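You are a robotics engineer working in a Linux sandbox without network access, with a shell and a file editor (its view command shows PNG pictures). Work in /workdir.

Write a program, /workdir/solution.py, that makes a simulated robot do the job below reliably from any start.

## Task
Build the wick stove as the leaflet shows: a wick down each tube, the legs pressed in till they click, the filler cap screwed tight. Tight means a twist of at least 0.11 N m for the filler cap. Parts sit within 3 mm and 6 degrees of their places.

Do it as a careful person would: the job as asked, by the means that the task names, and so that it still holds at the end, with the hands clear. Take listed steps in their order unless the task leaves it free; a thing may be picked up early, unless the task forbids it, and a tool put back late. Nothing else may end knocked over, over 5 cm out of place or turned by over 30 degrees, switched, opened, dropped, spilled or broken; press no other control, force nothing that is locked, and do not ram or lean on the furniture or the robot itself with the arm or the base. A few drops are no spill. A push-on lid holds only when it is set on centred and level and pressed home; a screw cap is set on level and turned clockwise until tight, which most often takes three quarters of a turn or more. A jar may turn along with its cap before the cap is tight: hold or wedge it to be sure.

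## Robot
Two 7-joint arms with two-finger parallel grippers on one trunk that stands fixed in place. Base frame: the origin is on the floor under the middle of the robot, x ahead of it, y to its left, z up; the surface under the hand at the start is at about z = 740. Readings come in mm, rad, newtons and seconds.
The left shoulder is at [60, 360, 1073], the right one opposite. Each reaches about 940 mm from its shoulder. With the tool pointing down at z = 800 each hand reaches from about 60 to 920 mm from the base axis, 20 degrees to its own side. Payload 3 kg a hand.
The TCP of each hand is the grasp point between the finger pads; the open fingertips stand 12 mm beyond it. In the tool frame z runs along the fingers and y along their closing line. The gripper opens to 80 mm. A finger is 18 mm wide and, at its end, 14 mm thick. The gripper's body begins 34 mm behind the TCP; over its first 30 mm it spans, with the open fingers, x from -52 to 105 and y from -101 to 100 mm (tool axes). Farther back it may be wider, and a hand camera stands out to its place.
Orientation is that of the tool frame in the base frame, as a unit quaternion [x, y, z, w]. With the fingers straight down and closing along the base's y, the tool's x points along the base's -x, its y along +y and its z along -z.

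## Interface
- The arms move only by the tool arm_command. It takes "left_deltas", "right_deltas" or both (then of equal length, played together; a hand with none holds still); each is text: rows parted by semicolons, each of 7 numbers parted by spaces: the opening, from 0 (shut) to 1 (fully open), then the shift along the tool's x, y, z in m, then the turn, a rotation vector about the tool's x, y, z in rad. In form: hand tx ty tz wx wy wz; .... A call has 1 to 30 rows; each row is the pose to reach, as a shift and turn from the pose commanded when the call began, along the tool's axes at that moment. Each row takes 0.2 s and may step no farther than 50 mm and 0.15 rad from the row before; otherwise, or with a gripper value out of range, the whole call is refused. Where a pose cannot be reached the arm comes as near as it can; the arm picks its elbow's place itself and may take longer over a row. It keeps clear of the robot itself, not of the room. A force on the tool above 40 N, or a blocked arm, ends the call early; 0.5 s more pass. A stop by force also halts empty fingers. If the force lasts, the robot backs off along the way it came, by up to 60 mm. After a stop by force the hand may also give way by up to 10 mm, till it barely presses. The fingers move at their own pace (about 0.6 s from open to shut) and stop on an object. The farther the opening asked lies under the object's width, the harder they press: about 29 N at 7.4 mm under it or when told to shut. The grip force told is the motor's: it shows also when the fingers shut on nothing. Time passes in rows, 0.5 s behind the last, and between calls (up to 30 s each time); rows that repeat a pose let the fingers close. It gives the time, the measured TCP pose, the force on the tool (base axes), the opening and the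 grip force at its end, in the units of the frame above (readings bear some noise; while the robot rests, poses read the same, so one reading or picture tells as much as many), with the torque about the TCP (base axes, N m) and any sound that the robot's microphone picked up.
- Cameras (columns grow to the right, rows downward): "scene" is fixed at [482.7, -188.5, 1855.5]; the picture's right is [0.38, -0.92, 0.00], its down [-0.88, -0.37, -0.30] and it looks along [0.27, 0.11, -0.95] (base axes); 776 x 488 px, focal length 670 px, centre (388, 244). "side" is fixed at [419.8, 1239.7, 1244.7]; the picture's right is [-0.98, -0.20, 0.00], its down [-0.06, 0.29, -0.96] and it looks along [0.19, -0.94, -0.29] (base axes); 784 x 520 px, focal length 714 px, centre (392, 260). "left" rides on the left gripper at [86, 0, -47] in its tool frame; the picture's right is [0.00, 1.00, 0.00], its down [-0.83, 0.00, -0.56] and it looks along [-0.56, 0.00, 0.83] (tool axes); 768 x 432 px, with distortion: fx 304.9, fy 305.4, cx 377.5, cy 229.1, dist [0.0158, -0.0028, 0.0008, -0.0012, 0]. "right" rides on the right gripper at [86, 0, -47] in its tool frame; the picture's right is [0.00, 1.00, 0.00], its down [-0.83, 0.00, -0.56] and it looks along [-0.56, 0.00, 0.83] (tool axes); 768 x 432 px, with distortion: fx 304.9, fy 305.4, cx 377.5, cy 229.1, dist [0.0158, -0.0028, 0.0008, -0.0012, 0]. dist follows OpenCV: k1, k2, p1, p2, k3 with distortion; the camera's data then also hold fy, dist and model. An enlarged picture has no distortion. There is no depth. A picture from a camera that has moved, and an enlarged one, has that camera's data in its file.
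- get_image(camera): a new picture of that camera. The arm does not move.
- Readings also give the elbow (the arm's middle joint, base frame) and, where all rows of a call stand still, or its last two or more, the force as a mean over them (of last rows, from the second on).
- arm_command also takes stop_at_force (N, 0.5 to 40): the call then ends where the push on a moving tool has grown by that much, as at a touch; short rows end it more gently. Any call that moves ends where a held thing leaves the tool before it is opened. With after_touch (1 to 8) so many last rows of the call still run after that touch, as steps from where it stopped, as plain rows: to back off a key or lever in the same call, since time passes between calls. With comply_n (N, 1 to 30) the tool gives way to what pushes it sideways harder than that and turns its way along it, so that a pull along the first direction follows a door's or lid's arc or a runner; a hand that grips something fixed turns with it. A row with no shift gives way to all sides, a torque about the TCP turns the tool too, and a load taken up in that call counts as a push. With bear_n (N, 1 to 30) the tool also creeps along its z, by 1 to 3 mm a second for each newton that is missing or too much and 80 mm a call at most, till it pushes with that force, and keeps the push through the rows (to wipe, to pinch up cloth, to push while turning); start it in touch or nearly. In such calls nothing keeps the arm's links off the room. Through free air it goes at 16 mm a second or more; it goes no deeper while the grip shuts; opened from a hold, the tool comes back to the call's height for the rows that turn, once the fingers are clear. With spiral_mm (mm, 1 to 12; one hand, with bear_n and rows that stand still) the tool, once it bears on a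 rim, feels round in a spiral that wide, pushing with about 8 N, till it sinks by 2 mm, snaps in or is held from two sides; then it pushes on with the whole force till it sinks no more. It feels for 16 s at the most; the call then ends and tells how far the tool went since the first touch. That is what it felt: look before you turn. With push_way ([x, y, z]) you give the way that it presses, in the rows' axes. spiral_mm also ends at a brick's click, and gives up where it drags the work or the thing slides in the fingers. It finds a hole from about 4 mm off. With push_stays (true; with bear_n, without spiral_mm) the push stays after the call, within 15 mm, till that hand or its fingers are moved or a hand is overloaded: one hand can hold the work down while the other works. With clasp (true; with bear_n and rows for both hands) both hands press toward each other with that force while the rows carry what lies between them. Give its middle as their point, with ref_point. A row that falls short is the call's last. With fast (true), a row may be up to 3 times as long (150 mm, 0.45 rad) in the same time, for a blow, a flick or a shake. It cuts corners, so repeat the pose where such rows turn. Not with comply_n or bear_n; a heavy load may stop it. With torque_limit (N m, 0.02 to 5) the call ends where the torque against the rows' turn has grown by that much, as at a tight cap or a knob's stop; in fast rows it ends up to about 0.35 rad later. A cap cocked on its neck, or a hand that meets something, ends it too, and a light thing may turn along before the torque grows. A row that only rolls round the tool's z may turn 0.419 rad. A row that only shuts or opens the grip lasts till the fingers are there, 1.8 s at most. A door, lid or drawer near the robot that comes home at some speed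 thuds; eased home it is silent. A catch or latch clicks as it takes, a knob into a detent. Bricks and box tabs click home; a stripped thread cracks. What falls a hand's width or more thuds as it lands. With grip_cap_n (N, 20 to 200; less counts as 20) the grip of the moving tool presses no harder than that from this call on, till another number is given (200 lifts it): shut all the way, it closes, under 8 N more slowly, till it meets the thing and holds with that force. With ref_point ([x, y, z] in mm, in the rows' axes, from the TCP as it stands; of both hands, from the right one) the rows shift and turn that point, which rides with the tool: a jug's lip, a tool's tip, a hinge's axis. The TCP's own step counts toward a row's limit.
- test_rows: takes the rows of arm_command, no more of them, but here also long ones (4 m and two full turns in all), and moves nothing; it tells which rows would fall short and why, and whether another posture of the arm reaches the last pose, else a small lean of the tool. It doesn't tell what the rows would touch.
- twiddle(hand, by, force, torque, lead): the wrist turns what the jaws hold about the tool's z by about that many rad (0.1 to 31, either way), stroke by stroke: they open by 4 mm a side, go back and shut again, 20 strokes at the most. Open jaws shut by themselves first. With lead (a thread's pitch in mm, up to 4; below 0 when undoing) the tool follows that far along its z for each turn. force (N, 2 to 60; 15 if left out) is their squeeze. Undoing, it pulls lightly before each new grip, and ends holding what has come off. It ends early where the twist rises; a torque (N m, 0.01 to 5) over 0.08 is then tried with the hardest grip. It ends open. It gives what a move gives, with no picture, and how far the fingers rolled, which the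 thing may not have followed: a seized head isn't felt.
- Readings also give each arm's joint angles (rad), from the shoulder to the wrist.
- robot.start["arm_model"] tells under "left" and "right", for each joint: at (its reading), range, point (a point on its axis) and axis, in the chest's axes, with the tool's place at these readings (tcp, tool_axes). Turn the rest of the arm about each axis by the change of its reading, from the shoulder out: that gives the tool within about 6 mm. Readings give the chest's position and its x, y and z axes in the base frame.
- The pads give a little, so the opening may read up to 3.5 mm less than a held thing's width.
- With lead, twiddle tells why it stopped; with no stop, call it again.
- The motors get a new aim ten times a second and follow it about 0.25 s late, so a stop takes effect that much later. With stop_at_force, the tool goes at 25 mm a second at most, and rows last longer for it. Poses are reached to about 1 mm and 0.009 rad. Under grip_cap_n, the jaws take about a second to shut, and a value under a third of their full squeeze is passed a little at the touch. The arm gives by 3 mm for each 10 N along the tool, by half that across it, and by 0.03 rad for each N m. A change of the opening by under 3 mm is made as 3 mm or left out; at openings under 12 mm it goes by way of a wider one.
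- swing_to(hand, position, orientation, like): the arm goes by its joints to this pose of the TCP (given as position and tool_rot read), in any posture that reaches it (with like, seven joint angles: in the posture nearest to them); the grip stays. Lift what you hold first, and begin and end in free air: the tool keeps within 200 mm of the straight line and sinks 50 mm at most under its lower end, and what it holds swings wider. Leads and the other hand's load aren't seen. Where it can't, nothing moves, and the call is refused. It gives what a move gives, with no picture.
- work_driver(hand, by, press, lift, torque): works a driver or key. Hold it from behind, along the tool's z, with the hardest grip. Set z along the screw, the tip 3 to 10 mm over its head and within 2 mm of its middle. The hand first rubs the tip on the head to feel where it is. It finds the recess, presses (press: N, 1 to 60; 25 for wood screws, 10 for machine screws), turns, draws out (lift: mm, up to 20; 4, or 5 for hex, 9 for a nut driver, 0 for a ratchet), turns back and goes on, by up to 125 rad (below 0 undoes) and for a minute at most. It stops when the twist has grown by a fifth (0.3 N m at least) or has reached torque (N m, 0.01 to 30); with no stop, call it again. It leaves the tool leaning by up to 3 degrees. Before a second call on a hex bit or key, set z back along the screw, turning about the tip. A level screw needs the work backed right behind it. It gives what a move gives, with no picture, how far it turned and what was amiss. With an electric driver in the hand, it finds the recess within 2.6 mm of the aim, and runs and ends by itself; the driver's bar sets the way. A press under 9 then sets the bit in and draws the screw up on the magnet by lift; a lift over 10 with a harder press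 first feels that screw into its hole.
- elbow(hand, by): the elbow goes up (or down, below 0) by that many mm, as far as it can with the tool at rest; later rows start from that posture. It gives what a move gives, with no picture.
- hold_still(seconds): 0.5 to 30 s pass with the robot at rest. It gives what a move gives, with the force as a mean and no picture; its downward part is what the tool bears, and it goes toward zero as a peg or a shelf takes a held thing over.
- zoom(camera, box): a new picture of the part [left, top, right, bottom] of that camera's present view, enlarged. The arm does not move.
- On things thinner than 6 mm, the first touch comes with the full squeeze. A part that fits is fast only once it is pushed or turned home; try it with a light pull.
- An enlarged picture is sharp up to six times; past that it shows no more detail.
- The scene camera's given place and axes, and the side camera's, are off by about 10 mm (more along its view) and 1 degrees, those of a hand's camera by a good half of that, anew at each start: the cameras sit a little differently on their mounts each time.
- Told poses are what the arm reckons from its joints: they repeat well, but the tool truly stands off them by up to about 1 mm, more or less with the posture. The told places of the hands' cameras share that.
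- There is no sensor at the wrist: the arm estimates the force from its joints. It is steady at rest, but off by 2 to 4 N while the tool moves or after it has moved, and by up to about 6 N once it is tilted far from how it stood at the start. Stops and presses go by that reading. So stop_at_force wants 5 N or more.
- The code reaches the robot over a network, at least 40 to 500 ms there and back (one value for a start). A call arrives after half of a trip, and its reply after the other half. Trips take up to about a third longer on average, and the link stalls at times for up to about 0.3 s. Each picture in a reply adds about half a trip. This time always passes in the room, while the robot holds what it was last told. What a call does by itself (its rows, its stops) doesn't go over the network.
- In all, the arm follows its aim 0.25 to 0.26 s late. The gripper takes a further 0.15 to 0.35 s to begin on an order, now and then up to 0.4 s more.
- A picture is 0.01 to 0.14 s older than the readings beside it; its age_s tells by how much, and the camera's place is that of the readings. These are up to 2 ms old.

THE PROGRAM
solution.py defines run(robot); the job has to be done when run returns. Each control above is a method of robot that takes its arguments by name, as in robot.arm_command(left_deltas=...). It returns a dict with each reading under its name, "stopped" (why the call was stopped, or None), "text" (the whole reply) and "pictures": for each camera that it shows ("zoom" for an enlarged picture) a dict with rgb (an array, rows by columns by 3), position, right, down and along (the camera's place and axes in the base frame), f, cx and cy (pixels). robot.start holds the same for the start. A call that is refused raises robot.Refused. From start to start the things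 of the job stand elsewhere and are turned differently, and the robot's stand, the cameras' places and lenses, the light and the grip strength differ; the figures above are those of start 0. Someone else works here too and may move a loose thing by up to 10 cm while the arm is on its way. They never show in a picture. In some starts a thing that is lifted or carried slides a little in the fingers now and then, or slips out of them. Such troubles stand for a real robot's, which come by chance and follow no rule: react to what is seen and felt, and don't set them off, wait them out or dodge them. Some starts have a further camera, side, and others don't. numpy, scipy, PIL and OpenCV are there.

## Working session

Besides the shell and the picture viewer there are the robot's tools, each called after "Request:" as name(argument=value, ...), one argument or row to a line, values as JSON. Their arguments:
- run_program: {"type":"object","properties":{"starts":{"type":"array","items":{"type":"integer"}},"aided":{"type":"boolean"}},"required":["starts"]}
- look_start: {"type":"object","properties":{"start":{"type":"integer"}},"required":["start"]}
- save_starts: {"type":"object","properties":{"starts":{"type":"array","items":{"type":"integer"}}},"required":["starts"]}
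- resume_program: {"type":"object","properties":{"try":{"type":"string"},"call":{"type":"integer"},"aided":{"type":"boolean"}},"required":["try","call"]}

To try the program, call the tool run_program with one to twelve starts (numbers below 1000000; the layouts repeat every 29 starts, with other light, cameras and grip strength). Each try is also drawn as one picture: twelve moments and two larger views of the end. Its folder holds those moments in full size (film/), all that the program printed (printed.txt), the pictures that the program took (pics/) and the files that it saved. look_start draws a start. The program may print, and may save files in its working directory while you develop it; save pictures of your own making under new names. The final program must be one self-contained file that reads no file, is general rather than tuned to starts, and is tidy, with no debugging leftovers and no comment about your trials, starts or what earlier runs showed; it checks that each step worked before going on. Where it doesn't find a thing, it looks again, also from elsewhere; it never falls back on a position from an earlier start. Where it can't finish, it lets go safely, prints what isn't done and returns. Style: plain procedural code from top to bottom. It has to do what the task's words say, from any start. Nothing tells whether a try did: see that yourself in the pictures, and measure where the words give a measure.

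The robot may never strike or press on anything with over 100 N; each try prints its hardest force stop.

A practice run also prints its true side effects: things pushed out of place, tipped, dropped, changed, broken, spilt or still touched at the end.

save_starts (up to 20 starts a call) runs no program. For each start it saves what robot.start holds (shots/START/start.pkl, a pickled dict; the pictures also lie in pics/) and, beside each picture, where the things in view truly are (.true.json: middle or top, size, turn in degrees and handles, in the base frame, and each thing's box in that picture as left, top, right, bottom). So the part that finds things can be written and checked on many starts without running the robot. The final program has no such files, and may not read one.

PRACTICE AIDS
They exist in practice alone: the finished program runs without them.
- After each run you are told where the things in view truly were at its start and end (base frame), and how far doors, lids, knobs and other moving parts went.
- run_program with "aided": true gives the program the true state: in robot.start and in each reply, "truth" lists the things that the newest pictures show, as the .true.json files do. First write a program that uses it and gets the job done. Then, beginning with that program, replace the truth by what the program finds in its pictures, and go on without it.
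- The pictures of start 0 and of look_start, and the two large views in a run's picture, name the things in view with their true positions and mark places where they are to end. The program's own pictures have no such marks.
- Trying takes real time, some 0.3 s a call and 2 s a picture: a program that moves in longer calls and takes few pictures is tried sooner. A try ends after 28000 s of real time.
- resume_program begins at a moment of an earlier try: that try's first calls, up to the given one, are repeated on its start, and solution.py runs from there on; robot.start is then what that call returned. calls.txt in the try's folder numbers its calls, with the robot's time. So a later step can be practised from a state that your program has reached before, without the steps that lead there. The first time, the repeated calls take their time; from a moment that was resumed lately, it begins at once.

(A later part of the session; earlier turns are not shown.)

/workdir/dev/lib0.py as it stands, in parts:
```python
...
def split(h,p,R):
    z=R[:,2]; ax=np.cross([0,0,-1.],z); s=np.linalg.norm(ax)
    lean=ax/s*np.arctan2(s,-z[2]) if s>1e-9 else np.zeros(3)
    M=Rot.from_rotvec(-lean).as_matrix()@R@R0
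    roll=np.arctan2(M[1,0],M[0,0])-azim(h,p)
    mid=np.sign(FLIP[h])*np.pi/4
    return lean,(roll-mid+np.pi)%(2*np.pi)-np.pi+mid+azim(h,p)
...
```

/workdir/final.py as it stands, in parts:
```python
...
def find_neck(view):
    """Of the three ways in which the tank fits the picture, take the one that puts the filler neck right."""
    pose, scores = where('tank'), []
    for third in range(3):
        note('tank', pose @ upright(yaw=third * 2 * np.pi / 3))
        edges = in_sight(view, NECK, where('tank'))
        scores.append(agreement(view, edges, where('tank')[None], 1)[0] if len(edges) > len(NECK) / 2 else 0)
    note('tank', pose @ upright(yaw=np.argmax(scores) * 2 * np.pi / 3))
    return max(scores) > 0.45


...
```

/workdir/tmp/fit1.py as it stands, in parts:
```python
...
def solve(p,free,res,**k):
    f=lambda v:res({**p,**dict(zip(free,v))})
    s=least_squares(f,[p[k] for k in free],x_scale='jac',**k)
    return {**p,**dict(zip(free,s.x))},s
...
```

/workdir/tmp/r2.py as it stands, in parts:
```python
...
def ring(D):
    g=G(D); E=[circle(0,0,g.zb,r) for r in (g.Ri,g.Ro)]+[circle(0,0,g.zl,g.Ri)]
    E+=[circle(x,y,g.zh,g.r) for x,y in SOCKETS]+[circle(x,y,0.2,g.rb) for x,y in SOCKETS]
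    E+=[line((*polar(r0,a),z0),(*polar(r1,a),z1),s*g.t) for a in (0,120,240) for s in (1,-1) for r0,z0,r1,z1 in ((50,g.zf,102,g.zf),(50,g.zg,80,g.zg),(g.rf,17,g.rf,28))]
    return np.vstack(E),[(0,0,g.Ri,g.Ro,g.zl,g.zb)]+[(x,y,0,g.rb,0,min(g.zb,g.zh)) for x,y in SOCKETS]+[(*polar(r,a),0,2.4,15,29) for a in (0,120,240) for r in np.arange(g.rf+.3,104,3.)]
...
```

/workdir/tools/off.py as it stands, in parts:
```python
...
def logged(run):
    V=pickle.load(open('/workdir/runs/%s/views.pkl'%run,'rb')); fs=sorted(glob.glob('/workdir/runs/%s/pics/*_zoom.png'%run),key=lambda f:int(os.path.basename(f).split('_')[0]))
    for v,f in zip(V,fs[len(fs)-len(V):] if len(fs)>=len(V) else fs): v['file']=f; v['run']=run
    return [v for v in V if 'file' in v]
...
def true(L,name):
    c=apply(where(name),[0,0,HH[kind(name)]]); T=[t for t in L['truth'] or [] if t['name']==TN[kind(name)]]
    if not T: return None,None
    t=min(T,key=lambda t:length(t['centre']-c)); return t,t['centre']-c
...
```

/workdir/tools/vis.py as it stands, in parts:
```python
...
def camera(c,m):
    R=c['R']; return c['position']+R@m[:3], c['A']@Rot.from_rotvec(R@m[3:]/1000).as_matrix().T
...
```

```bash
cd /workdir && cp -r src src_v1 && ls shots | tr '\n' ' ' && cat > src/a_geom.py <<'E'
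"""Builds the wick stove in the leaflet's order: filler cap, wicks, small sleeve, large sleeve, legs, pan ring.

Things are found and measured by fitting edge models to pictures from the hand cameras.
Lengths are in mm. Poses are 4 x 4 matrices; many functions also take stacks of them.
"""
import cv2
import numpy as np
from scipy.ndimage import minimum_filter
from scipy.optimize import least_squares
from scipy.spatial.transform import Rotation

# ---------------------------------------------------------------- geometry

TABLE = 740.0
UP = np.array([0.0, 0.0, 1.0])


def frame(position=(0, 0, 0), turn=(0, 0, 0)):
    position, turn = np.broadcast_arrays(position, turn)
    pose = np.tile(np.eye(4), (*turn.shape[:-1], 1, 1))
    pose[..., :3, :3] = Rotation.from_rotvec(np.array(turn, float)).as_matrix()
    pose[..., :3, 3] = position
    return pose


def upright(x=0, y=0, z=0, yaw=0):
    return frame((x, y, z), np.multiply.outer(yaw, UP))


def inverse(pose):
    return np.linalg.inv(pose)


def apply(pose, points):
    return np.asarray(points) @ pose[..., :3, :3].swapaxes(-1, -2) + pose[..., None, :3, 3]


def raised(pose, height):
    return frame(np.multiply.outer(height, UP)) @ pose


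def length(vectors):
    return np.linalg.norm(vectors, axis=-1)


def unit(vectors):
    return vectors / (length(vectors)[..., None] + 1e-9)


def yaw_of(pose):
    return np.arctan2(pose[..., 1, 0], pose[..., 0, 0])


def turn_of(pose):
    return Rotation.from_matrix(pose[..., :3, :3]).as_rotvec()


def apart(first, second):
    return length(first[..., :3, 3] - second[..., :3, 3])


def angle_between(first, second):
    return length(turn_of(inverse(first) @ second))


def polar(radius, degrees):
    return radius * np.cos(np.radians(degrees)), radius * np.sin(np.radians(degrees))


def combined(firsts, seconds):
    """Every pose of the first stack, followed by every pose of the second."""
    return (np.reshape(firsts, (-1, 1, 4, 4)) @ seconds).reshape(-1, 4, 4)


def grid(xs, ys, zs):
    return np.stack(np.meshgrid(xs, ys, zs), -1).reshape(-1, 3)


def poses_around(pose, span, step, yaws=(0,), lifts=(0,)):
    steps = np.arange(-(span // step), span // step + 1) * step
    shifts = grid(steps, steps, lifts)[:, None]
    poses = np.tile(np.float32(upright(yaw=yaws) @ pose), (len(shifts), 1, 1, 1))
    poses[..., :3, 3] = pose[:3, 3] + shifts
    return poses.reshape(-1, 4, 4)
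E
cat > src/b_model.py <<'E'


# ---------------------------------------------------------------- shapes
# An edge is a row: point, tangent, and how far the outline stands off the point as seen by a camera.
# A solid is a tube along z: x, y, inner radius, outer radius, bottom, top.

def circle(x, y, z, radius):
    a = np.linspace(0, 2 * np.pi, int(8 * np.sqrt(radius)), endpoint=False)
    return np.c_[x + radius * np.cos(a), y + radius * np.sin(a), z + 0 * a, -np.sin(a), np.cos(a), 0 * a, 0 * a]


def line(start, end, aside=0.0):
    way = np.subtract(end, start)
    count = int(2 * np.sqrt(length(way)))
    along = (np.arange(count) + 0.5) / count
    return np.c_[start + along[:, None] * way, np.tile([*unit(way), aside], (count, 1))]


def flanks(x, y, radius, bottom, top):
    return np.vstack([line((x, y, bottom), (x, y, top), side * radius) for side in (1, -1)])


def rectangle(x, y, z):
    corners = [(x, y, z), (-x, y, z), (-x, -y, z), (x, -y, z)]
    return np.vstack([line(corners[i - 1], corners[i]) for i in range(4)])


def bevel(x, y, z, radius, lower_radius, depth):
    return np.vstack([circle(x, y, z, radius), circle(x, y, z - depth, lower_radius)])


def shape(height, edges, solids, repeats=0):
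    """repeats is how often the shape looks the same in a full turn, or 0 if it is round."""
    return dict(height=height, edges=np.vstack(edges), solids=solids, repeats=repeats)


TUBES = [polar(41, 30 + 60 * i) for i in range(6)]
SOCKETS = [polar(95, 60 + 120 * i) for i in range(3)]
WICK_HOLES = [(x, y) for x in (-40, 0, 40) for y in (-20, 20)]
LEG_HOLES = [(x, 0) for x in (-45, 0, 45)]
NECK = circle(97, 0, 85.3, 8.4)
SHAPES = {
    'tank': shape(
        104,
        [bevel(0, 0, 103.1, 62.5, 59.9, 0), circle(0, 0, 104, 21), bevel(0, 0, 50, 113, 119.7, 8.3),
         NECK, flanks(97, 0, 10.3, 52, 74)]
        + [bevel(x, y, 95.4, 6.5, 4.4, 2.3) for x, y in TUBES]
        + [bevel(x, y, 70.1, 7.8, 5.7, 2) for x, y in SOCKETS] + [circle(x, y, 70.1, 10.5) for x, y in SOCKETS],
        [(0, 0, 0, 119.7, 0, 41.7), (0, 0, 0, 113, 0, 50), (0, 0, 0, 62.5, 50, 93), (0, 0, 59, 62.5, 92, 103),
         (0, 0, 0, 23.5, 92, 101), (97, 0, 0, 10.3, 50, 85)] + [(x, y, 0, 10.5, 50, 68) for x, y in SOCKETS], 1),
    'ring': shape(
        31,
        [bevel(0, 0, 13, r, r, 3.8) for r in (84.2, 105.8)] + [bevel(x, y, 13.7, 3.6, 13.5, 13.5) for x, y in SOCKETS]
        + [line((*polar(43, a), z), (*polar(end, a), z), side)
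           for a in (0, 120, 240) for side in (-2.4, 2.4) for z, end in ((15.1, 82), (29.7, 102))],
        [(0, 0, 84.2, 105.8, 9.2, 13)] + [(x, y, 0, 13.5, 0, 13.7) for x, y in SOCKETS]
        + [(*polar(r, a), 0, 2.4, 15, 29.7) for a in (0, 120, 240) for r in range(42, 104, 4)], 3),
    'large sleeve': shape(
        70.4, [bevel(0, 0, z, 56.9, 53.7, 0) for z in (0, 70.4)] + [flanks(0, 0, 56.9, 0, 70)],
        [(0, 0, 53.7, 56.9, 0, 70.4)]),
    'leg block': shape(30, [rectangle(70, 28, 30)] + [circle(x, y, 30, 6.3) for x, y in LEG_HOLES], [], 2),
    'wick block': shape(26, [rectangle(62, 40, 26)] + [circle(x, y, 26, 5) for x, y in WICK_HOLES], [], 2),
    'small sleeve': shape(
        72, [bevel(0, 0, 69, 28, 28, 69), circle(0, 0, 0, 25), flanks(0, 0, 28, 0, 69)], [(0, 0, 0, 28, 0, 69)]),
    'cap': shape(
        22, [bevel(0, 0, 0.3, 16, 12, 0.3), bevel(0, 0, 22, 14, 15.9, 3), flanks(0, 0, 16.2, 1, 18)],
        [(0, 0, 0, 15.9, 0, 19), (0, 0, 0, 14, 1, 22)]),
    'wick': shape(
        63, [bevel(0, 0, 63, 3.1, 3.1, 63), flanks(0, 0, 4, 2, 46), flanks(0, 0, 4, 46, 61)],
        [(0, 0, 0, 4, 2, 61), (0, 0, 0, 3.1, 0, 63)]),
    'leg': shape(
        131, [bevel(0, 0, 117.5, 5.5, 5.5, 115.5), flanks(0, 0, 5.5, 2, 117), flanks(0, 0, 3, 118, 127)],
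        [(0, 0, 0, 5.5, 2, 117.5), (0, 0, 0, 3, 0, 130)]),
}
# Spots on a thing, and the bounds of their brightness (against the whole picture), redness and yellowness.
COLOURS = {
    'tank': (circle(0, 0, 50, 108), (0, -9, -9), (9, -0.2, 9)),
    'ring': (circle(0, 0, 13, 95), (0, -9, -9), (0.8, 0.22, 9)),
    'large sleeve': (circle(0, 0, 70.4, 55.3), (0.6, -0.25, -9), (9, 0.2, 9)),
    'small sleeve': (circle(0, 0, 70, 20), (0.6, -0.25, -9), (9, 0.16, 9)),
    'cap': (circle(0, 0, 21, 14), (0.4, 0.18, 0.45), (9, 9, 9)),
    'wick': (line((0, 0, 2), (0, 0, 61)), (0.8, -0.25, -9), (9, 0.16, 9)),
    'leg': (line((0, 0, 2), (0, 0, 117)), (0, -9, -9), (0.7, 9, 9)),
}
E
cat > src/c_world.py <<'E'


# ---------------------------------------------------------------- what is where

SIDES = {'left': 1, 'right': -1}
readings = {}  # the robot's newest readings
openings = {}  # hand: the opening asked of it
mounts = {}  # hand: how its camera sits off the place that the robot tells
things = {}  # name: (holder, pose in the holder); a holder is 'room', 'nowhere', a hand or another thing


class Trouble(Exception):
    """A step did not work."""


def kind(name):
    return name.rstrip(' 123456')


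def where(name):
    if name in ('room', 'nowhere'):
        return np.eye(4)
    if name in SIDES:
        return frame(readings[name + '_position'], Rotation.from_quat(readings[name + '_tool_rot']).as_rotvec())
    holder, pose = things[name]
    return where(holder) @ pose


def middle(name, pose=None):
    pose = where(name) if pose is None else pose
    return pose[..., :3, 3] + pose[..., :3, 2] * SHAPES[kind(name)]['height'] / 2


def note(name, pose, holder=None):
    holder = holder or things[name][0]
    things[name] = holder, inverse(where(holder)) @ frame(pose[:3, 3], turn_of(pose))


def lose(name):
    note(name, where(name), 'nowhere')


def held_by(holder):
    return [name for name in things if things[name][0] == holder]


def family(name):
    return [name] + [member for child in held_by(name) for member in family(child)]


def known():
    return [name for root in ('room', *SIDES) for name in family(root)[1:]]


def outline(name):
    return np.vstack([apply(where(member), SHAPES[kind(member)]['edges'][:, :3]) for member in family(name)])


def skin(name):
    """Points all over a part, about its middle, on which it can come to rest."""
    points = np.vstack([circle(x, y, z, outer)[:, :3] for x, y, _, outer, bottom, top in SHAPES[kind(name)]['solids']
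                        for z in np.linspace(bottom, top, 2 + int((top - bottom) / 14))])
    return points - UP * SHAPES[kind(name)]['height'] / 2


def cells(points):
    return np.round((points[..., :2] + (0, 1000)) / 2).clip(0, 999).astype(np.int32)


def height_map(skip=None, margin=0):
    """The top of whatever stands on the table, but for one thing, in cells of 2 mm and widened by margin."""
    heights = np.full((1000, 1000), TABLE, np.float32)
    for name in set(family('room')[1:]) - set(family(skip)):
        pose = where(name)
        pieces = [(apply(pose, bevel(x, y, top, outer, outer, top - bottom)[:, :3]), inner)
                  for x, y, inner, outer, bottom, top in SHAPES[kind(name)]['solids']]
        for points, inner in pieces or [(apply(pose, SHAPES[name]['edges'][:, :3]), 0)]:
            layer = np.zeros_like(heights)
            cv2.fillConvexPoly(layer, cv2.convexHull(cells(points)), float(points[:, 2].max()))
            if inner and abs(pose[2, 2]) > 0.99:
                cv2.circle(layer, cells(points.mean(0)).tolist(), int(inner / 2), 0, -1)
            np.maximum(heights, layer, out=heights)
    return cv2.dilate(heights, cv2.getStructuringElement(cv2.MORPH_ELLIPSE, (margin + 1, margin + 1)))


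def clearance(heights, points):
    """How far each set of points could sink before it meets the height map."""
    spots = cells(points)
    return (points[..., 2] - heights[spots[..., 1], spots[..., 0]]).min(-1)


def box_points(x, y, z, spacing):
    return grid(*[np.linspace(low, high, 2 + int((high - low) / spacing)) for low, high in (x, y, z)])


def hand_points(opening):
    """Points that fill the fingers, the gripper's body, the camera and the flange, in the tool's axes."""
    half = opening / 2
    finger = np.vstack([box_points((-9, 9), (half, half + 14), (-8, 12), 6),
                        box_points((-10, 10), (half, half + 20), (-18, -9), 8),
                        box_points((-11, 11), (half, half + 27), (-34, -19), 10)])
    return np.vstack([finger, finger * (1, -1, 1),
                      box_points((-22, 22), (-101, 101), (-44, -34), 11),
                      box_points((-32, 32), (-101, 101), (-64, -54), 14),
                      box_points((-52, -20), (-35, 35), (-90, -47), 14),
                      box_points((35, 107), (-45, 45), (-78, -44), 14),
                      box_points((-55, 55), (-55, 55), (-200, -100), 30)])
E
cat > src/d_arm.py <<'E'


# ---------------------------------------------------------------- reach

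def shoulder(hand):
    return np.add(readings['chest position'], readings['arm_model'][hand]['point'][0])


def bearing(hand, position):
    way = np.subtract(position, shoulder(hand))
    return np.arctan2(way[..., 1], way[..., 0])


def nearer_hand(position):
    return min(SIDES, key=lambda hand: length(position - shoulder(hand)))


def tool_pose(position, heading, tilt):
    """Fingers down and camera toward heading; a tilt (degrees) swings the fingers forward and the camera up."""
    turned = frame(position, np.multiply.outer(heading, UP))
    return turned @ frame(turn=(0, -np.radians(tilt), 0)) @ np.diag([1, -1, -1, 1])


def facing(hand, position, tilt, swivel=0):
    """A tool pose with the camera away from the shoulder, or swivelled outward from there (degrees)."""
    return tool_pose(position, bearing(hand, position) + SIDES[hand] * np.radians(swivel), tilt)


def lean_and_swivel(hand, pose):
    axis = np.cross(-UP, pose[..., :3, 2])
    lean = unit(axis) * np.arctan2(length(axis), -pose[..., 2, 2])[..., None]
    swivel = np.degrees(yaw_of(frame(turn=-lean) @ pose) - bearing(hand, pose[..., :3, 3])) * SIDES[hand]
    return lean, (swivel + 45) % 360 - 45


def sideways(hand, pose):
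    """How much of the tool's lean is not straight away from the shoulder."""
    return length(pose[..., :2, 2]) - (pose[..., :2, 2] * unit(pose[..., :2, 3] - shoulder(hand)[:2])).sum(-1)


def easy(hand, pose):
    """Whether the arm takes this pose in its plain posture, elbow up and forearm untwisted."""
    lean, swivel = lean_and_swivel(hand, pose)
    return (abs(swivel - 135) < 152) & (length(lean) < 0.66) & (sideways(hand, pose) < 0.3)


def overreach(hand, pose):
    flange = pose[..., :3, 3] - 207 * pose[..., :3, 2] - shoulder(hand)
    return np.hypot(length(np.cross(flange, pose[..., :3, 2])) - 88, (flange * pose[..., :3, 2]).sum(-1)) - 709


def within_reach(hand, pose):
    pose = pose.copy()
    while overreach(hand, pose) > 0:
        pose[:2, 3] -= unit(pose[:2, 3] - shoulder(hand)[:2]) * (overreach(hand, pose) + 0.1)
    return pose


def arm_layout(hand, angles):
    """For each row of joint angles: a point on each joint's axis, these axes, and the tool's pose."""
    model = readings['arm_model'][hand]
    pose, points, axes = frame([readings['chest position']] * len(angles)), [], []
    for turn, point, axis in zip((angles - model['at']).T, np.array(model['point']), np.array(model['axis'])):
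        points.append(apply(pose, [point])[:, 0])
        axes.append(pose[:, :3, :3] @ axis)
        pose = pose @ frame(point, turn[:, None] * axis) @ frame(-point)
    tool = frame(model['tcp'], turn_of(np.transpose(model['tool_axes'])))
    return np.stack(points, 1), np.stack(axes, 1), pose @ tool


def solve_arm(hand, poses, angles):
    """Joint angles for these tool poses, starting from a guess, and whether they reach them."""
    low, high = (np.array(readings['arm_model'][hand]['range']) + (0.2, -0.2)).T
    for fade in np.linspace(1, 0, 25):
        points, axes, tools = arm_layout(hand, angles)
        error = np.c_[(poses - tools)[:, :3, 3] / 300, turn_of(poses @ inverse(tools))]
        slopes = np.concatenate([np.cross(axes, tools[:, None, :3, 3] - points) / 300, axes], 2)
        springs = fade * np.array([0, 0, 0.02, 0, 0.002, 0, 0])
        pull = slopes @ error[..., None] - (springs * angles)[..., None]
        step = np.linalg.solve(slopes @ slopes.swapaxes(1, 2) + np.diag(springs + 0.01), pull)[..., 0]
        angles = angles + step / np.maximum(1, 2 * abs(step[:, :6]).max(1, keepdims=True))
        angles[:, :6] = angles[:, :6].clip(low[:6], high[:6])
    angles[:, 6] = (angles[:, 6] - low[6]) % (2 * np.pi) + low[6]
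    return angles, (length(error) < 0.005) & (angles[:, 6] < high[6])


def overhead(pose):
    """The same tool pose at a height where the arm can swing freely."""
    return raised(pose, np.maximum(0, TABLE + 360 - pose[..., 2, 3]))


def postures(hand, poses):
    """Joint angles at these poses and overhead of them, and whether the arm gets straight from one to the other."""
    guess = np.tile([0, 0.7, 0, 1.6, 0, 0.9, 0], (len(poses), 1))
    guess[:, 0] = -bearing(hand, poses[:, :3, 3])
    guess[:, 6] = -yaw_of(inverse(arm_layout(hand, guess)[2]) @ poses)
    below, reached = solve_arm(hand, poses, guess)
    above, reached_above = solve_arm(hand, overhead(poses), below)
    return below, above, reached & reached_above & (abs(above - below).max(1) < 1.5)


# ---------------------------------------------------------------- moving

def command(robot, hand, poses, **options):
    """Take the tool through these poses. Give the reason if it was stopped."""
    rows = [(openings[hand] / 80, *step[:3, 3] / 1000, *turn_of(step)) for step in inverse(where(hand)) @ poses]
    text = ';'.join(' '.join(f'{value:.6f}' for value in row) for row in rows)
    readings.update(robot.arm_command(**{hand + '_deltas': text}, **options))
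    check_hold(hand)
    return readings['stopped']


def check_hold(hand):
    for name in held_by(hand):
        if readings[hand + '_width'] < 1.5:
            lose(name)
            raise Trouble(f'the {name} slipped out of the {hand} hand')


def path(hand, goal, stride):
    """Poses along a straight line, the wrist turning the way round that keeps it off its limit."""
    start = where(hand)
    (first_lean, first_swivel), (last_lean, last_swivel) = lean_and_swivel(hand, start), lean_and_swivel(hand, goal)
    swivels = np.radians(np.unwrap([first_swivel, last_swivel], discont=325, period=360)) * SIDES[hand]
    first = np.r_[start[:3, 3], first_lean, bearing(hand, start[:3, 3]) + swivels[0]]
    last = np.r_[goal[:3, 3], last_lean, bearing(hand, goal[:3, 3]) + swivels[1]]
    count = 1 + int(max(apart(start, goal) / stride, length((last - first)[3:]) / 0.125))
    return [within_reach(hand, frame(step[:3], step[3:6]) @ tool_pose((0, 0, 0), step[6], 0))
            for step in np.linspace(first, last, count + 1)[1:]]


def move(robot, hand, goal, stride=35):
    poses = path(hand, goal, stride)
    stopped = command(robot, hand, poses[:22])
    if stopped or apart(where(hand), poses[:22][-1]) > 6 or angle_between(where(hand), poses[:22][-1]) > 0.06:
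        raise Trouble(f'the {hand} arm did not get there: {stopped or "out of its reach"}')
    if len(poses) > 22:
        move(robot, hand, goal, stride)


def feel(robot, hand, goal, force=7):
    """Go slowly, and stop at a touch."""
    return command(robot, hand, path(hand, goal, max(3, apart(where(hand), goal) / 28)), stop_at_force=force)


def set_jaws(robot, hand, opening):
    openings[hand] = opening
    command(robot, hand, [where(hand)] * 2)
    return readings[hand + '_width']


def aloft(hand, pose):
    """The same tool pose, raised until the hand and its load pass over everything on the table."""
    load = [apply(inverse(where(hand)), outline(name)) for name in held_by(hand)]
    lowest = apply(pose, np.vstack([hand_points(80), *load]))[:, 2].min()
    highest = max([TABLE + 137] + [outline(name)[:, 2].max() for name in held_by('room') + ['tank']])
    return raised(pose, max(0, highest + (60 if held_by('nowhere') else 25) - lowest))


def rise(robot, hand):
    if apart(where(hand), aloft(hand, where(hand))) > 2:
        move(robot, hand, aloft(hand, where(hand)), 20)


def swing(robot, hand, goal):
    """Change the arm's posture, high above the table, for one that suits the goal."""
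    command(robot, hand, path(hand, overhead(where(hand)), 25))
    above, angles = within_reach(hand, overhead(goal)), postures(hand, goal[None])[1][0]
    readings.update(robot.swing_to(hand=hand, position=above[:3, 3].tolist(), like=angles.tolist(),
                                   orientation=Rotation.from_rotvec(turn_of(above)).as_quat().tolist()))
    check_hold(hand)


def travel(robot, hand, goal, opening=None):
    """Go up, across and down to the goal."""
    rise(robot, hand)
    here, angles = where(hand), np.abs(readings[hand + '_joint angles'])
    plain = easy(hand, here) and easy(hand, goal) and max(angles[2], angles[4]) < 1.3
    if not plain and (apart(aloft(hand, goal), here) > 60 or angle_between(here, goal) > 0.3):
        swing(robot, hand, goal)
    openings[hand] = opening or openings[hand]
    if apart(goal, aloft(hand, goal)) > 2:
        move(robot, hand, aloft(hand, goal))
    move(robot, hand, goal)


def park(robot, hand):
    rest = facing(hand, (600, 20 + 400 * SIDES[hand], TABLE + 320), 20)
    if apart(where(hand), rest) > 10:
        travel(robot, hand, aloft(hand, rest))


def make_way(robot, hand):
    park(robot, 'left' if hand == 'right' else 'right')
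E
python - <<'E'
import json,glob
z=set()
for f in glob.glob('/workdir/shots/*/pics/*scene*.true.json'):
    d=json.load(open(f)); d=d if isinstance(d,list) else d.get('things',d)
    z|={t['foot_top_z'][0] for t in d if t['name']=='stove tank'}
print(z)
E
```

```text
0 1 10 11 12 13 14 2 3 4 5 6 7 8 9 {740.0}
```

```bash
cd /workdir && cat > tmp/k1.py <<'E'
import pickle,time
exec(''.join(open('src/%s.py'%f).read() for f in ('a_geom','b_model','c_world','d_arm')))
np.set_printoptions(precision=2,suppress=True,linewidth=200)
for s in (3,4): r=pickle.load(open('shots/%d/start.pkl'%s,'rb')); print(r['chest position'],r['chest axes'],r['arm_model']['right']['range'][4:])
readings.update(r)
V=pickle.load(open('runs/014_start4/views.pkl','rb'))
for L in V[3::22]:
    readings.update(L['readings']); h=L['hand']; b,a,ok=postures(h,where(h)[None]); print(h,np.array(readings[h+'_joint angles']),b[0],ok,easy(h,where(h)))
t=time.time()
for h,p in (('left',(600,250)),('left',(750,0)),('left',(850,350)),('right',(700,-200))):
    for tilt,z in ((45,755),(-45,870),(0,755)):
        P=np.array([facing(h,(*p,z),tilt,s+(180 if tilt<0 else 0)) for s in range(-180,180,15)])
        b,a,ok=postures(h,P); W=arm_layout(h,b)[0][:,4]
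        print(h[0],p,tilt,' '.join('%3d'%(w[2]-740) if o else '  .' for w,o in zip(W,ok)))
print(time.time()-t)
E
python tmp/k1.py
```

```text
[0.1, 0.1, 1073.0] [[1.0, 0.0, 0.0], [0.0, 1.0, 0.0], [0.0, 0.0, 1.0]] [[-2.86234, 2.86234], [-0.57596, 3.12414], [-3.64774, 2.07694]]
[-0.0, 0.2, 1072.9] [[1.0, 0.0, 0.0], [0.0, 1.0, 0.0], [0.0, 0.0, 1.0]] [[-2.86234, 2.86234], [-0.57596, 3.12414], [-3.64774, 2.07694]]
left [ 0.74  1.1  -0.55  0.79  0.5   1.35 -0.15] [ 0.51  1.04 -0.    0.8  -0.    1.31  0.  ] [False] True
left [ 0.93  1.05 -0.47  0.89  0.24  1.27 -1.55] [ 0.71  1.   -0.01  0.9  -0.16  1.26 -1.41] [False] True
left [ 0.61  0.99 -0.01  0.9  -0.17  1.26 -1.5 ] [ 0.61  0.99 -0.01  0.91 -0.17  1.26 -1.5 ] [False] True
left [ 0.31  0.79  0.39  1.45 -0.44  0.63 -2.88] [ 0.61  0.75 -0.    1.46 -0.01  0.58 -3.11] [ True] True
right [ 0.4   0.82 -0.01  1.19  0.03  0.96 -3.23] [ 0.4   0.82  0.    1.19  0.02  0.96 -3.22] [ True] True
l (600, 250) 45 223 222 221 218 216 214 213 213 214   .   .   .   .   .   . 117 214 213 213 214 216 218 221 222
l (600, 250) -45 338 337 335 332 328 325 322 320 319 320   .   .   .   .   .   .   .   .   .   .   .   .   . 337
l (600, 250) 0 222 222 222 222 222 222 222 222   .   .   . 222 222 222 222 222 222 222 222 222 222 222 222 222
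l (750, 0) 45   .   .   .   .   .   .   . 187 185 183   .   .  99  99 177 183 185 187   .   .   .   .   .   .
l (750, 0) -45   .   .   .   .   .   .   . 297 293 289 284 218 214 218 284 289 293   .   .   .   .   .   .   .
l (750, 0) 0   .   .   .   .   .   .   .   .   .   .   .   .   .   .   .   .   .   .   .   .   .   .   .   .
l (850, 350) 45   .   .   .   .   .   .   . 184 182 180   .   .  99  99 178 180 182 184   .   .   .   .   .   .
l (850, 350) -45   .   .   .   .   .   .   . 295 291 287 280 221 214 221 280 287 291   .   .   .   .   .   .   .
l (850, 350) 0   .   .   .   .   .   .   .   .   .   .   .   .   .   .   .   .   .   .   .   .   .   .   .   .
r (700, -200) 45   .   .   .   . 210 207 204 203 204   .   .   .   .   .   . 128 194 202 204 207 210   .   .   .
r (700, -200) -45   .   .   .   . 323 318 315 311 309 248   .   .   .   .   . 253   .   .   .   .   .   .   .   .
r (700, -200) 0 221 221 221 221 221 221 221 221   .   .   . 221 221 221 221 221 221 221 221 221 221 221 221 221
0.6842365264892578
```

```bash
cd /workdir && python - <<'E'
s=open('src/d_arm.py').read()
s=s.replace('''def within_reach(hand, pose):
    pose = pose.copy()
    while overreach(hand, pose) > 0:
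        pose[:2, 3] -= unit(pose[:2, 3] - shoulder(hand)[:2]) * (overreach(hand, pose) + 0.1)
    return pose
''','''def within_reach(hand, pose, spare=0):
    """The same tool pose, drawn in toward the shoulder if it is too far out."""
    pose = pose.copy()
    for _ in range(5):
        excess = np.maximum(0, overreach(hand, pose) + spare)
        pose[..., :2, 3] -= unit(pose[..., :2, 3] - shoulder(hand)[:2]) * excess[..., None]
    return pose
''')
s=s.replace('''def overhead(pose):
    """The same tool pose at a height where the arm can swing freely."""
    return raised(pose, np.maximum(0, TABLE + 360 - pose[..., 2, 3]))
''','''def overhead(hand, pose):
    """The same tool pose at a height where the arm can swing freely."""
    return within_reach(hand, raised(pose, np.maximum(0, TABLE + 370 - pose[..., 2, 3])), 20)
''')
s=s.replace('overhead(poses), below','overhead(hand, poses), below').replace('overhead(where(hand))','overhead(hand, where(hand))').replace('within_reach(hand, overhead(goal))','overhead(hand, goal)')
open('src/d_arm.py','w').write(s)
E
cat > src/e_sight.py <<'E'


# ---------------------------------------------------------------- fitting shapes to pictures

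CAMERA = np.array([[0, -0.827, -0.562, 86], [1, 0, 0, 0], [0, -0.562, 0.827, -47], [0, 0, 0, 1]])
# How freely a fit may shift a thing along x, y and z, and turn it about them.
ON_TABLE = (10, 10, 0, 0, 0, 0.1)
ANY_WAY = (20, 20, 20, 0.1, 0.1, 0.1)
IN_HAND = (1.5, 1, 1.5, 0.01, 0.02, 0.02)
IN_SEAT = (1, 1, 3, 0.02, 0.02, 0.02)


def take_view(robot, hand, points=None):
    """A picture from a hand's camera, enlarged to these points if there are any."""
    lens = robot.start['pictures'][hand]
    size = np.array(lens['rgb'].shape[1::-1])
    low, high = 0 * size, size
    if points is not None:
        points = apply(inverse(where(hand) @ CAMERA @ mounts.get(hand, np.eye(4))), points)
        pixels = points[:, :2] / points[:, 2:].clip(20) * lens['f'] + (lens['cx'], lens['cy'])
        low, high = (pixels.min(0) - 25).clip(0, size - 80), (pixels.max(0) + 25).clip(80, size)
    return make_view(hand, robot.zoom(camera=hand, box=[int(value) for value in (*low, *high)])['pictures']['zoom'])


def make_view(hand, picture):
    axes = np.c_[picture['right'], picture['down'], picture['along']]
    red, green, blue = cv2.split(np.float32(picture['rgb']) + 20)
    half = readings[hand + '_width'] / 2
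    fingers = [(x, side * (half + y), 0, radius, bottom, top) for side in (1, -1) for x, y, radius, bottom, top
               in ((-6, 4.5, 4, -9, 13), (6, 4.5, 4, -9, 13), (0, 11, 10.5, -9, 13), (0, 15, 14, -40, -9))]
    return dict(hand=hand, tool=where(hand), fingers=fingers,
                camera=frame(picture['position'], turn_of(axes)) @ mounts.get(hand, np.eye(4)),
                f=picture['f'], centre=np.float32([picture['cx'], picture['cy']]),
                tones=cv2.merge([(red + green + blue) / 3, 1.5 * (red - green), 1.2 * (green - blue)]))


def project(view, edges, poses):
    """The edges' pixels, their normals in the picture, and their points in the camera's axes."""
    seen_from, edges = np.float32(inverse(view['camera']) @ poses), np.float32(edges)
    points, tangents = apply(seen_from, edges[:, :3]), edges[:, 3:6] @ seen_from[..., :3, :3].swapaxes(-1, -2)
    normals = unit(np.cross(points, tangents))
    points += normals * edges[:, 6:]
    return points[..., :2] / points[..., 2:].clip(1) * view['f'] + view['centre'], unit(normals[..., :2]), points


def framed(view, pixels):
    return ((pixels > 3) & (pixels < np.array(view['tones'].shape[1::-1]) - 4)).all(-1)


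def sample(image, pixels):
    return cv2.remap(image, np.float32(pixels), None, cv2.INTER_LINEAR, borderMode=cv2.BORDER_REPLICATE)


def behind(view, points, pose, solids):
    camera = inverse(pose) @ view['camera']
    eye, rays = camera[:3, 3], points @ camera[:3, :3].T
    hidden = np.zeros(len(points), bool)
    for x, y, inner, outer, bottom, top in solids:
        offset = eye[:2] - (x, y)
        ends = np.sort(((bottom + 0.2, top - 0.2) - eye[2:]) / (rays[:, 2:] + 1e-9)).clip(0, 1)
        nearest = (-rays[:, :2] @ offset / (length(rays[:, :2]) ** 2 + 1e-9)).clip(*ends.T)
        radii = length(offset + np.c_[ends, nearest][..., None] * rays[:, None, :2])
        hidden |= (ends[:, 0] < ends[:, 1]) & (radii.min(1) < outer - 0.3) & (radii.max(1) > inner + 0.3)
    return hidden


def in_sight(view, edges, pose):
    """Those of the edges that neither the fingers nor any known thing hides."""
    pixels, _, points = project(view, edges, pose)
    shown = framed(view, pixels) & ~behind(view, points, view['tool'], view['fingers'])
    for name in known():
        shown &= ~behind(view, points, where(name), SHAPES[kind(name)]['solids'])
    return edges[shown]


def edges_of(name, whole=False):
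    """The edges of a thing in its own axes; with whole, also those of the parts that sit in it."""
    rows = []
    for member in family(name) if whole else [name]:
        pose, edges = inverse(where(name)) @ where(member), SHAPES[kind(member)]['edges']
        rows.append(np.c_[apply(pose, edges[:, :3]), edges[:, 3:6] @ pose[:3, :3].T, edges[:, 6]])
    return np.vstack(rows)


def thinned(rows, count):
    return rows[np.unique(np.linspace(0, len(rows) - 1, count).astype(int))]


def edge_offsets(view, pixels, normals, reach):
    """How far along each normal the picture has a like edge, and whether it has one within reach."""
    blur = max(0.8, reach / 8)
    tones = cv2.GaussianBlur(view['tones'], (0, 0), blur)
    offsets = np.linspace(-reach, reach, 33)
    spots = pixels[:, None] + normals[:, None] * offsets[:, None]
    light = sample(tones, spots)[..., 0].mean(1, keepdims=True)
    across, along = [length(sample(tones, spots + step) - sample(tones, spots - step)) / light
                     for step in (0.7 * blur * normals[:, None], 0.7 * blur * normals[:, None, ::-1] * (1, -1))]
    before, here, after = across[:, :-2], across[:, 1:-1], across[:, 2:]
    peaks = (here >= before) & (here > after) & (here > np.maximum(0.03, 1.7 * along[:, 1:-1]))
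    exact = offsets[1:-1] + peaks * reach / 32 * (before - after) / np.minimum(before - 2 * here + after, -1e-6)
    best = np.arange(len(pixels)), np.argmax(peaks * np.sqrt(here) * np.exp(-(exact / reach) ** 2), 1)
    return exact[best], peaks[best]


def misfit(view, edges, pose, pivot, reach):
    """Per edge: how a shift and turn about the pivot moves it, how far off it is, if it is seen, and a pixel's size."""
    pixels, normals, points = project(view, edges, pose)
    grain = points[:, 2] / view['f']
    offsets, found = edge_offsets(view, pixels, normals, max(2, reach / grain.mean()))
    camera = inverse(pivot) @ view['camera']
    pulls = np.c_[normals, -(normals * points[:, :2]).sum(1) / points[:, 2]] @ camera[:3, :3].T
    return np.c_[pulls, np.cross(apply(camera, points), pulls)], offsets * grain, found, grain


def fit(views, name, freedom, reaches=(2.5, 1.5, 1, 0.8), pivot=None, whole=False):
    """Move a thing's noted pose onto its edges in the pictures. Give the share of them that match, and their count."""
    pivot = frame(middle(name)) if pivot is None else pivot
    sights = [(view, in_sight(view, edges_of(name, whole), where(name))) for view in views]
    sights = [(view, edges) for view, edges in sights if len(edges) >= 12]
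    if not sights:
        return 0, 0
    stiffness, total = (np.array(freedom) + 1e-6) ** -2.0, np.zeros(6)
    for reach in reaches:
        misfits = [misfit(view, edges, where(name), pivot, reach) for view, edges in sights]
        slopes, offsets, found, grain = map(np.concatenate, zip(*misfits))
        step, noise = np.zeros(6), np.maximum(0.7 * grain, reach / 3)
        for _ in range(5):
            weighted = slopes.T * found / (noise ** 2 + (offsets - slopes @ step) ** 2) / 4
            step = np.linalg.solve(weighted @ slopes + np.diag(stiffness), weighted @ offsets - stiffness * total)
        total += step
        note(name, pivot @ frame(step[:3], step[3:]) @ inverse(pivot) @ where(name))
    return np.mean(found & (abs(offsets - slopes @ step) < np.maximum(grain, 0.5))), len(found)


def agreement(view, edges, poses, tolerance):
    """For each of many poses, how well the picture's edges run along the shape's."""
    depth = np.median(project(view, edges, thinned(poses, 50))[2][..., 2])
    blur = max(0.8, 0.4 * tolerance * view['f'] / max(depth, 80))
    tones = cv2.GaussianBlur(view['tones'], (0, 0), blur)
    gx, gy = cv2.Sobel(tones, -1, 1, 0, scale=blur / 8), cv2.Sobel(tones, -1, 0, 1, scale=blur / 8)
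    xx, yy, xy = (gx * gx).sum(2), (gy * gy).sum(2), (gx * gy).sum(2)
    ways = cv2.merge([xx - yy, 2 * xy]) / (xx + yy + (0.025 * tones[..., 0]) ** 2)[..., None]
    ways = cv2.GaussianBlur(ways, (0, 0), blur)
    ways[[0, -1]] = ways[:, [0, -1]] = 0
    scores = []
    for batch in np.array_split(poses, 1 + len(poses) // 2000):
        pixels, normals, _ = project(view, edges, batch)
        (nx, ny), (cosine, sine) = normals.T, sample(ways, pixels).T
        scores.append((cosine * (nx * nx - ny * ny) + sine * 2 * nx * ny).mean(0))
    return np.concatenate(scores)


def best_poses(views, edges, poses, tolerance, count):
    """The poses that agree best with most of the views, the best first."""
    if not len(poses):
        return poses
    scores = np.median([agreement(view, edges, poses, tolerance) for view in views], 0)
    return poses[np.argsort(-scores)[:count]]


def colour_mask(view, name):
    """Where the picture has the colour of this thing."""
    _, low, high = COLOURS[kind(name)]
    light, red, yellow = cv2.split(cv2.GaussianBlur(view['tones'], (0, 0), 1))
    colours = cv2.merge([light / np.median(light), red / light, yellow / light])
    return np.float32(((colours > low) & (colours < high)).all(2))


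def colour_fits(view, name):
    if kind(name) not in COLOURS:
        return True
    pixels = project(view, in_sight(view, COLOURS[kind(name)][0], where(name)), where(name))[0]
    return len(pixels) > 0 and sample(colour_mask(view, name), pixels[None]).mean() > 0.45


# ---------------------------------------------------------------- finding things in pictures

def settle(view, name, span, turn):
    """Fit a thing that is within span and turn of its noted pose, at the same height."""
    calibrated, centre = view['hand'] in mounts, frame(UP * SHAPES[kind(name)]['height'] / 2)
    edges = in_sight(view, edges_of(name, True), where(name))
    if len(edges) < 20:
        return 0, 0
    yaws, lifts = np.arange(-turn, turn + 0.01, 0.05), [0] if calibrated else range(-24, 25, 6)
    poses = poses_around(where(name) @ centre, span, 3, yaws, lifts) @ inverse(centre)
    note(name, best_poses([view], edges, best_poses([view], thinned(edges, 60), poses, 3, 1000), 3, 1)[0])
    if not calibrated:
        fit([view], name, ANY_WAY, (5, 4, 3))
    return fit([view], name, ON_TABLE if calibrated else ANY_WAY, whole=name.endswith('block'))


def find_neck(view):
    """Of the three ways in which the tank fits the picture, take the one that puts the filler neck right."""
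    pose, scores = where('tank'), []
    mark = np.vstack([NECK, edges_of('tank', True)[len(edges_of('tank')):][:len(edges_of('cap'))]])
    for third in range(3):
        note('tank', pose @ upright(yaw=third * 2 * np.pi / 3))
        edges = in_sight(view, mark, where('tank'))
        scores.append(agreement(view, edges, where('tank')[None], 1)[0] if len(edges) > len(NECK) / 2 else 0)
    note('tank', pose @ upright(yaw=np.argmax(scores) * 2 * np.pi / 3))
    return max(scores) > 0.4


def search(view, name):
    """Look all over the picture for a thing that stands upright on the table, and note where it is."""
    repeats, heights, before = SHAPES[kind(name)]['repeats'], height_map(name), things[name]
    note(name, upright(*view['camera'][:2, 3], TABLE, yaw_of(before[1])), 'room')
    edges = edges_of(name, True)
    edges = edges[edges[:, 2] > 12]
    poses = poses_around(where(name), 600, 5, np.arange(-1.55, 1.6, 0.1) if repeats == 2 else [0])
    tops = project(view, np.array([[0, 0, edges[:, 2].max(), 1, 0, 0, 0]]), poses)[0][:, 0]
    poses = poses[framed(view, tops) & (clearance(heights, poses[:, None, :3, 3]) > -1)]
    poses = best_poses([view], thinned(edges, 300), best_poses([view], thinned(edges, 30), poses, 5, 8000), 5, 8000)
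    best, best_support = before, 0.62
    for pose in distinct(poses, 4):
        note(name, pose)
        support, count = settle(view, name, 6, 0.1 if repeats in (0, 2) else np.pi / 3)
        support *= min(1, count / (0.4 * len(edges_of(name)))) * colour_fits(view, name)
        if support > best_support and (name != 'tank' or find_neck(view)):
            best, best_support = things[name], support
    things[name] = best
    return best is not before


def distinct(poses, count):
    """The first few poses that differ from each other."""
    chosen = []
    while len(poses) and len(chosen) < count:
        chosen.append(poses[0])
        poses = poses[apart(poses, poses[0]) + 30 * length(poses[:, :3, 2] - poses[0, :3, 2]) > 15]
    return chosen


def resting_poses(name, spot, span=160, step=4):
    """The poses near a spot in which a fallen part could have come to rest, on the table or on other things."""
    slopes, ways = np.radians(np.arange(0, 181, 7.5)), np.radians(np.arange(0, 360, 7.5))
    turns, points = combined(upright(yaw=ways), frame(turn=np.outer(slopes, (0, 1, 0)))), skin(name)
    size, rim = 2 * span // step, 120 // step
    xs, ys = (spot[axis] - span + step * np.arange(-rim, size + rim) for axis in (0, 1))
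    ground = np.float32(-clearance(height_map(name), grid(xs, ys, 0)[:, None])).reshape(len(ys), len(xs))
    windows = np.lib.stride_tricks.sliding_window_view(ground, (size, size))
    levels = []
    for turn in turns:
        x, y, z = np.float32(apply(turn, points)).T
        under = windows[np.int32(np.round(y / step)) + rim, np.int32(np.round(x / step)) + rim]
        levels.append((under - z[:, None, None]).max(0))
    levels = np.reshape(levels, (len(ways), len(slopes), -1))
    stable = levels < minimum_filter(levels, (1, 3, 1)) + 0.3
    poses = np.float32(turns)[np.nonzero(stable.reshape(len(turns), -1))[0]]
    poses[:, :3, 3] = grid(xs[rim:-rim], ys[rim:-rim], 0)[np.nonzero(stable)[2]] + np.outer(levels[stable], UP)
    return poses @ np.float32(frame(-UP * SHAPES[kind(name)]['height'] / 2))
E
cat > src/f_look.py <<'E'


# ---------------------------------------------------------------- looking

LOOKOUTS = [('left', 620, 230), ('right', 620, -230), ('left', 780, 300), ('right', 760, -300),
            ('left', 560, 420), ('left', 560, 60), ('right', 560, -380), ('right', 730, -60)]


def find(robot, names, hands=tuple(SIDES)):
    """Go from lookout to lookout until these things are seen standing on the table."""
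    for hand, x, y in LOOKOUTS:
        if hand in hands and set(names) - set(known()):
            make_way(robot, hand)
            travel(robot, hand, facing(hand, (x, y, TABLE + 350), 36), None if held_by(hand) else 80)
            view = take_view(robot, hand)
            for name in names:
                if name not in known():
                    search(view, name)


def look(robot, hand, name):
    """Measure a thing on the table anew. Give the view if it still is where it was noted; else look for it."""
    before = where(name)
    view = take_view(robot, hand, outline(name))
    if settle(view, name, 9 if hand in mounts else 30, 0.1)[0] >= 0.55:
        return view if length(middle(name) - middle(name, before)) < 4 or hand not in mounts else None
    note(name, before, 'nowhere')
    if before[2, 2] > 0.99 and before[2, 3] < TABLE + 2 and not search(take_view(robot, hand), name):
        find(robot, [name], list(mounts) or [hand])
    if name not in known():
        raise Trouble(f'the {name} is not where it was')
    return None


def calibrate(robot, hand):
    """Work out how the hand's camera sits on its mount, from views of the tank from three sides."""
    sightings, plate = [], upright(z=100)
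    make_way(robot, hand)
    for tilt, swivel, back, height in ((30, 0, 35, 200), (0, 90, 0, 205), (0, 180, 0, 205)):
        spot = where('tank')[:3, 3] + UP * height
        spot[:2] -= unit(spot[:2] - shoulder(hand)[:2]) * back
        travel(robot, hand, within_reach(hand, facing(hand, spot, tilt, swivel)), 80)
        view = look(robot, hand, 'tank')
        if not view:
            raise Trouble('the tank has moved')
        sightings.append((view['camera'], inverse(view['camera']) @ where('tank') @ plate))
    guess = [0, 0, 0, 0, 0, 0, *where('tank')[:2, 3], yaw_of(where('tank'))]
    result = least_squares(mismatch, guess, x_scale='jac', args=(sightings, plate))
    if abs(result.fun).max() > 1.5:
        raise Trouble(f'the views of the tank from the {hand} camera do not agree')
    mounts[hand] = frame(result.x[:3], result.x[3:6])
    note('tank', upright(*result.x[6:8], TABLE, result.x[8]))


def mismatch(values, sightings, plate):
    back = inverse(upright(*values[6:8], TABLE, values[8]) @ plate)
    errors = [back @ camera @ frame(values[:3], values[3:6]) @ seen for camera, seen in sightings]
    return np.ravel([(*error[:3, 3], *turn_of(error) * 200) for error in errors])


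def measure_held(robot, hand, name):
    """Measure how a part sits in the fingers. Tell whether it still sits about as noted."""
    tool, before = where(hand), where(name)
    view = take_view(robot, hand, np.vstack([outline(name), outline(name) - 15 * UP]))
    sags = tool @ frame(turn=np.outer(np.arange(-0.6, 0.61, 0.03), (0, 1, 0))) @ things[name][1]
    slid = combined(raised(np.eye(4), np.arange(-32, 6)), sags if name in ('ring', 'large sleeve') else before[None])
    results = []
    for pose, doubt in ((before, 0), (best_poses([view], edges_of(name), slid, 1, 1)[0], 0.04)):
        note(name, pose)
        support, _ = fit([view], name, IN_HAND, (3, 2, 1.5, 1, 0.7), tool)
        results.append((support - doubt, where(name)))
    support, pose = max(results, key=lambda result: result[0])
    note(name, pose if support > 0.5 else before)
    if support <= 0.5:
        raise Trouble(f'the {name} is not seen in the fingers')
    return apart(before, pose) < 5 and angle_between(before, pose) < 0.08
E
```

```text
(no output)
```

```bash
cd /workdir && python - <<'E'
s=open('src/e_sight.py').read()
s=s.replace('''    mark = np.vstack([NECK, edges_of('tank', True)[len(edges_of('tank')):][:len(edges_of('cap'))]])
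''','''    name, mark = ('cap', edges_of('cap')) if 'cap' in held_by('tank') else ('tank', NECK)
''').replace('''        edges = in_sight(view, mark, where('tank'))
        scores.append(agreement(view, edges, where('tank')[None], 1)''','''        edges = in_sight(view, mark, where(name))
        scores.append(agreement(view, edges, where(name)[None], 1)''')
open('src/e_sight.py','w').write(s)
E
cat > tmp/h2.py <<'E'
exec(open('tools/off.py').read())
import collections
R=collections.defaultdict(list)
for run in ['013_start1']+['014_start%d'%s for s in (2,3,4,5,7,8,9)]:
    V=logged(run)
    for i,L in enumerate(V):
        if not L['tag']: continue
        name,tag=L['tag']
        if tag=='over':
            v=load(L); T0=where(name); t,e0=true(L,name); take_view=lambda *a:v
            try: ok=measure_held(None,v['hand'],name)
            except Trouble as e: print(run,e)
            sup=fit([v],name,(0,)*6,(.7,))[0]
            t,e1=true(L,name); T=where(name); H=upright(yaw=yaw_of(where(v['hand'])))[:3,:3]
            R['held '+kind(name)].append([sup*10,ok,*(e1@H),np.degrees(np.arccos(min(1,T[2,2])))])
            if kind(name) in('wick',) and run!='014_start7':
                v=load(V[i+1]); settle(v,'tank',9,.1); k=int(name[-1])
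                if k<6:
                    n='wick %d'%(k+1); things[n]='tank',upright(*TUBES[k],50); sup,c=fit([v],n,IN_SEAT); R['empty'].append([sup*10,c])
        if tag=='left':
            v=load(L); fit([v],'tank',ON_TABLE)
            if name=='cap': things[name]='tank',upright(97,0,71.7)
            if name=='ring': things[name]='tank',upright(z=168.3)
            T0=where(name); sup,c=fit([v],name,IN_SEAT); T=where(name); t,e=true(L,name)
            R['seat '+kind(name)].append([sup*10,c,*(middle(name)-middle(name,T0)),*e,np.degrees(np.arccos(min(1,T[2,2])))])
np.set_printoptions(precision=1)
for k,r in sorted(R.items()): print(k,len(r)); print(np.percentile(np.array(r,float),[0,50,100],axis=0))
E
python tmp/h2.py
```

```text
empty 36
[[ 0.   0. ]
 [ 1.7 30. ]
 [ 5.3 30. ]]
held cap 7Traceback (most recent call last):
  File "/workdir/tmp/h2.py", line 27, in <module>
    for k,r in sorted(R.items()): print(k,len(r)); print(np.percentile(np.array(r,float),[0,50,100],axis=0))
                                                                       ~~~~~~~~^^^^^^^^^
ValueError: setting an array element with a sequence. The requested array has an inhomogeneous shape after 2 dimensions. The detected shape was (7, 4) + inhomogeneous part.
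```

```bash
cd /workdir && sed -i 's/c=apply(where(name),\[0,0,HH\[kind(name)\]\])/c=middle(name)/' tools/off.py && python tmp/h2.py
```

```text
empty 36
[[ 0.   0. ]
 [ 1.7 30. ]
 [ 5.3 30. ]]
held cap 7
[[ 8.2  1.  -0.7 -0.4 -1.1  0.3]
 [ 8.7  1.  -0.2 -0.1 -0.7  0.5]
 [ 9.2  1.   0.7  0.8 -0.1  0.7]]
held large sleeve 8
[[ 7.3  1.  -0.7 -0.3 -2.   0.1]
 [ 7.9  1.   0.2 -0.  -0.3  0.6]
 [ 9.1  1.   0.8  0.4  1.1  1.2]]
held leg 29
[[ 9.2  0.  -0.6 -0.9 -1.4  0.1]
 [ 9.5  1.   0.4  0.3 -0.7  0.3]
 [10.   1.   1.   0.9  0.8  0.7]]
held ring 12
[[ 9.1  1.  -2.  -2.2 -0.7  0.2]
 [ 9.5  1.  -1.4 -1.1 -0.   0.2]
 [ 9.7  1.   1.   2.2  0.2  0.5]]
held small sleeve 8
[[ 9.6  1.  -0.4 -0.5 -0.5  0. ]
 [ 9.8  1.   0.4  0.1 -0.2  0.4]
 [10.   1.   0.8  0.6  0.5  0.6]]
held wick 49
[[ 7.4  1.  -0.7 -1.  -1.   0.1]
 [ 9.5  1.   0.3  0.2  0.2  0.3]
 [10.   1.   1.4  1.   0.9  0.8]]
seat cap 6
[[ 2.5 91.  -0.7 -0.2 -1.2 -0.5 -1.3 -1.   0.4]
 [ 8.3 91.5 -0.3  0.3  0.3  0.2 -0.3  0.   0.6]
 [ 9.1 92.   0.2  2.2  1.3  2.8  3.8  1.5  0.7]]
seat large sleeve 5
[[  8.5 119.    0.7  -1.3  -0.8  -0.2  -1.1  -0.2   0. ]
 [  8.9 128.    0.8  -0.1  -0.6   0.2  -0.3   0.    0.2]
 [  9.7 133.    1.2   0.6  -0.4   0.6   0.    0.2   0.4]]
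seat leg 22
[[ 9.2 62.  -0.1 -0.   0.3 -0.6 -0.6 -1.1  0. ]
 [ 9.7 63.   0.1  0.   1.   0.1  0.4 -0.5  0.1]
 [10.  63.   0.2  0.1  1.6  0.5  1.1  0.2  0.2]]
seat ring 5
[[  9.3 270.    0.   -0.3  -0.1  -2.   -1.2  -0.    0. ]
 [  9.5 291.    0.2   0.4   0.1  -1.4   1.1   0.1   0.1]
 [  9.6 313.    0.5   0.6   0.2  -0.7   1.6   0.3   0.1]]
seat small sleeve 8
[[ 9.1 58.  -1.  -0.5 -0.7 -0.1 -0.7 -0.4  0. ]
 [ 9.5 59.   0.1 -0.1 -0.6  0.   0.   0.2  0.1]
 [ 9.8 60.   1.1  0.3 -0.   0.6  0.8  0.3  0.2]]
seat wick 48
[[ 7.7 30.  -0.5 -0.4 -0.9 -1.  -1.2 -1.4  0. ]
 [ 9.  30.  -0.  -0.  -0.   0.1  0.1  0.   0.2]
 [10.  30.   0.4  0.5  0.9  0.9  1.1  1.4  0.3]]
```

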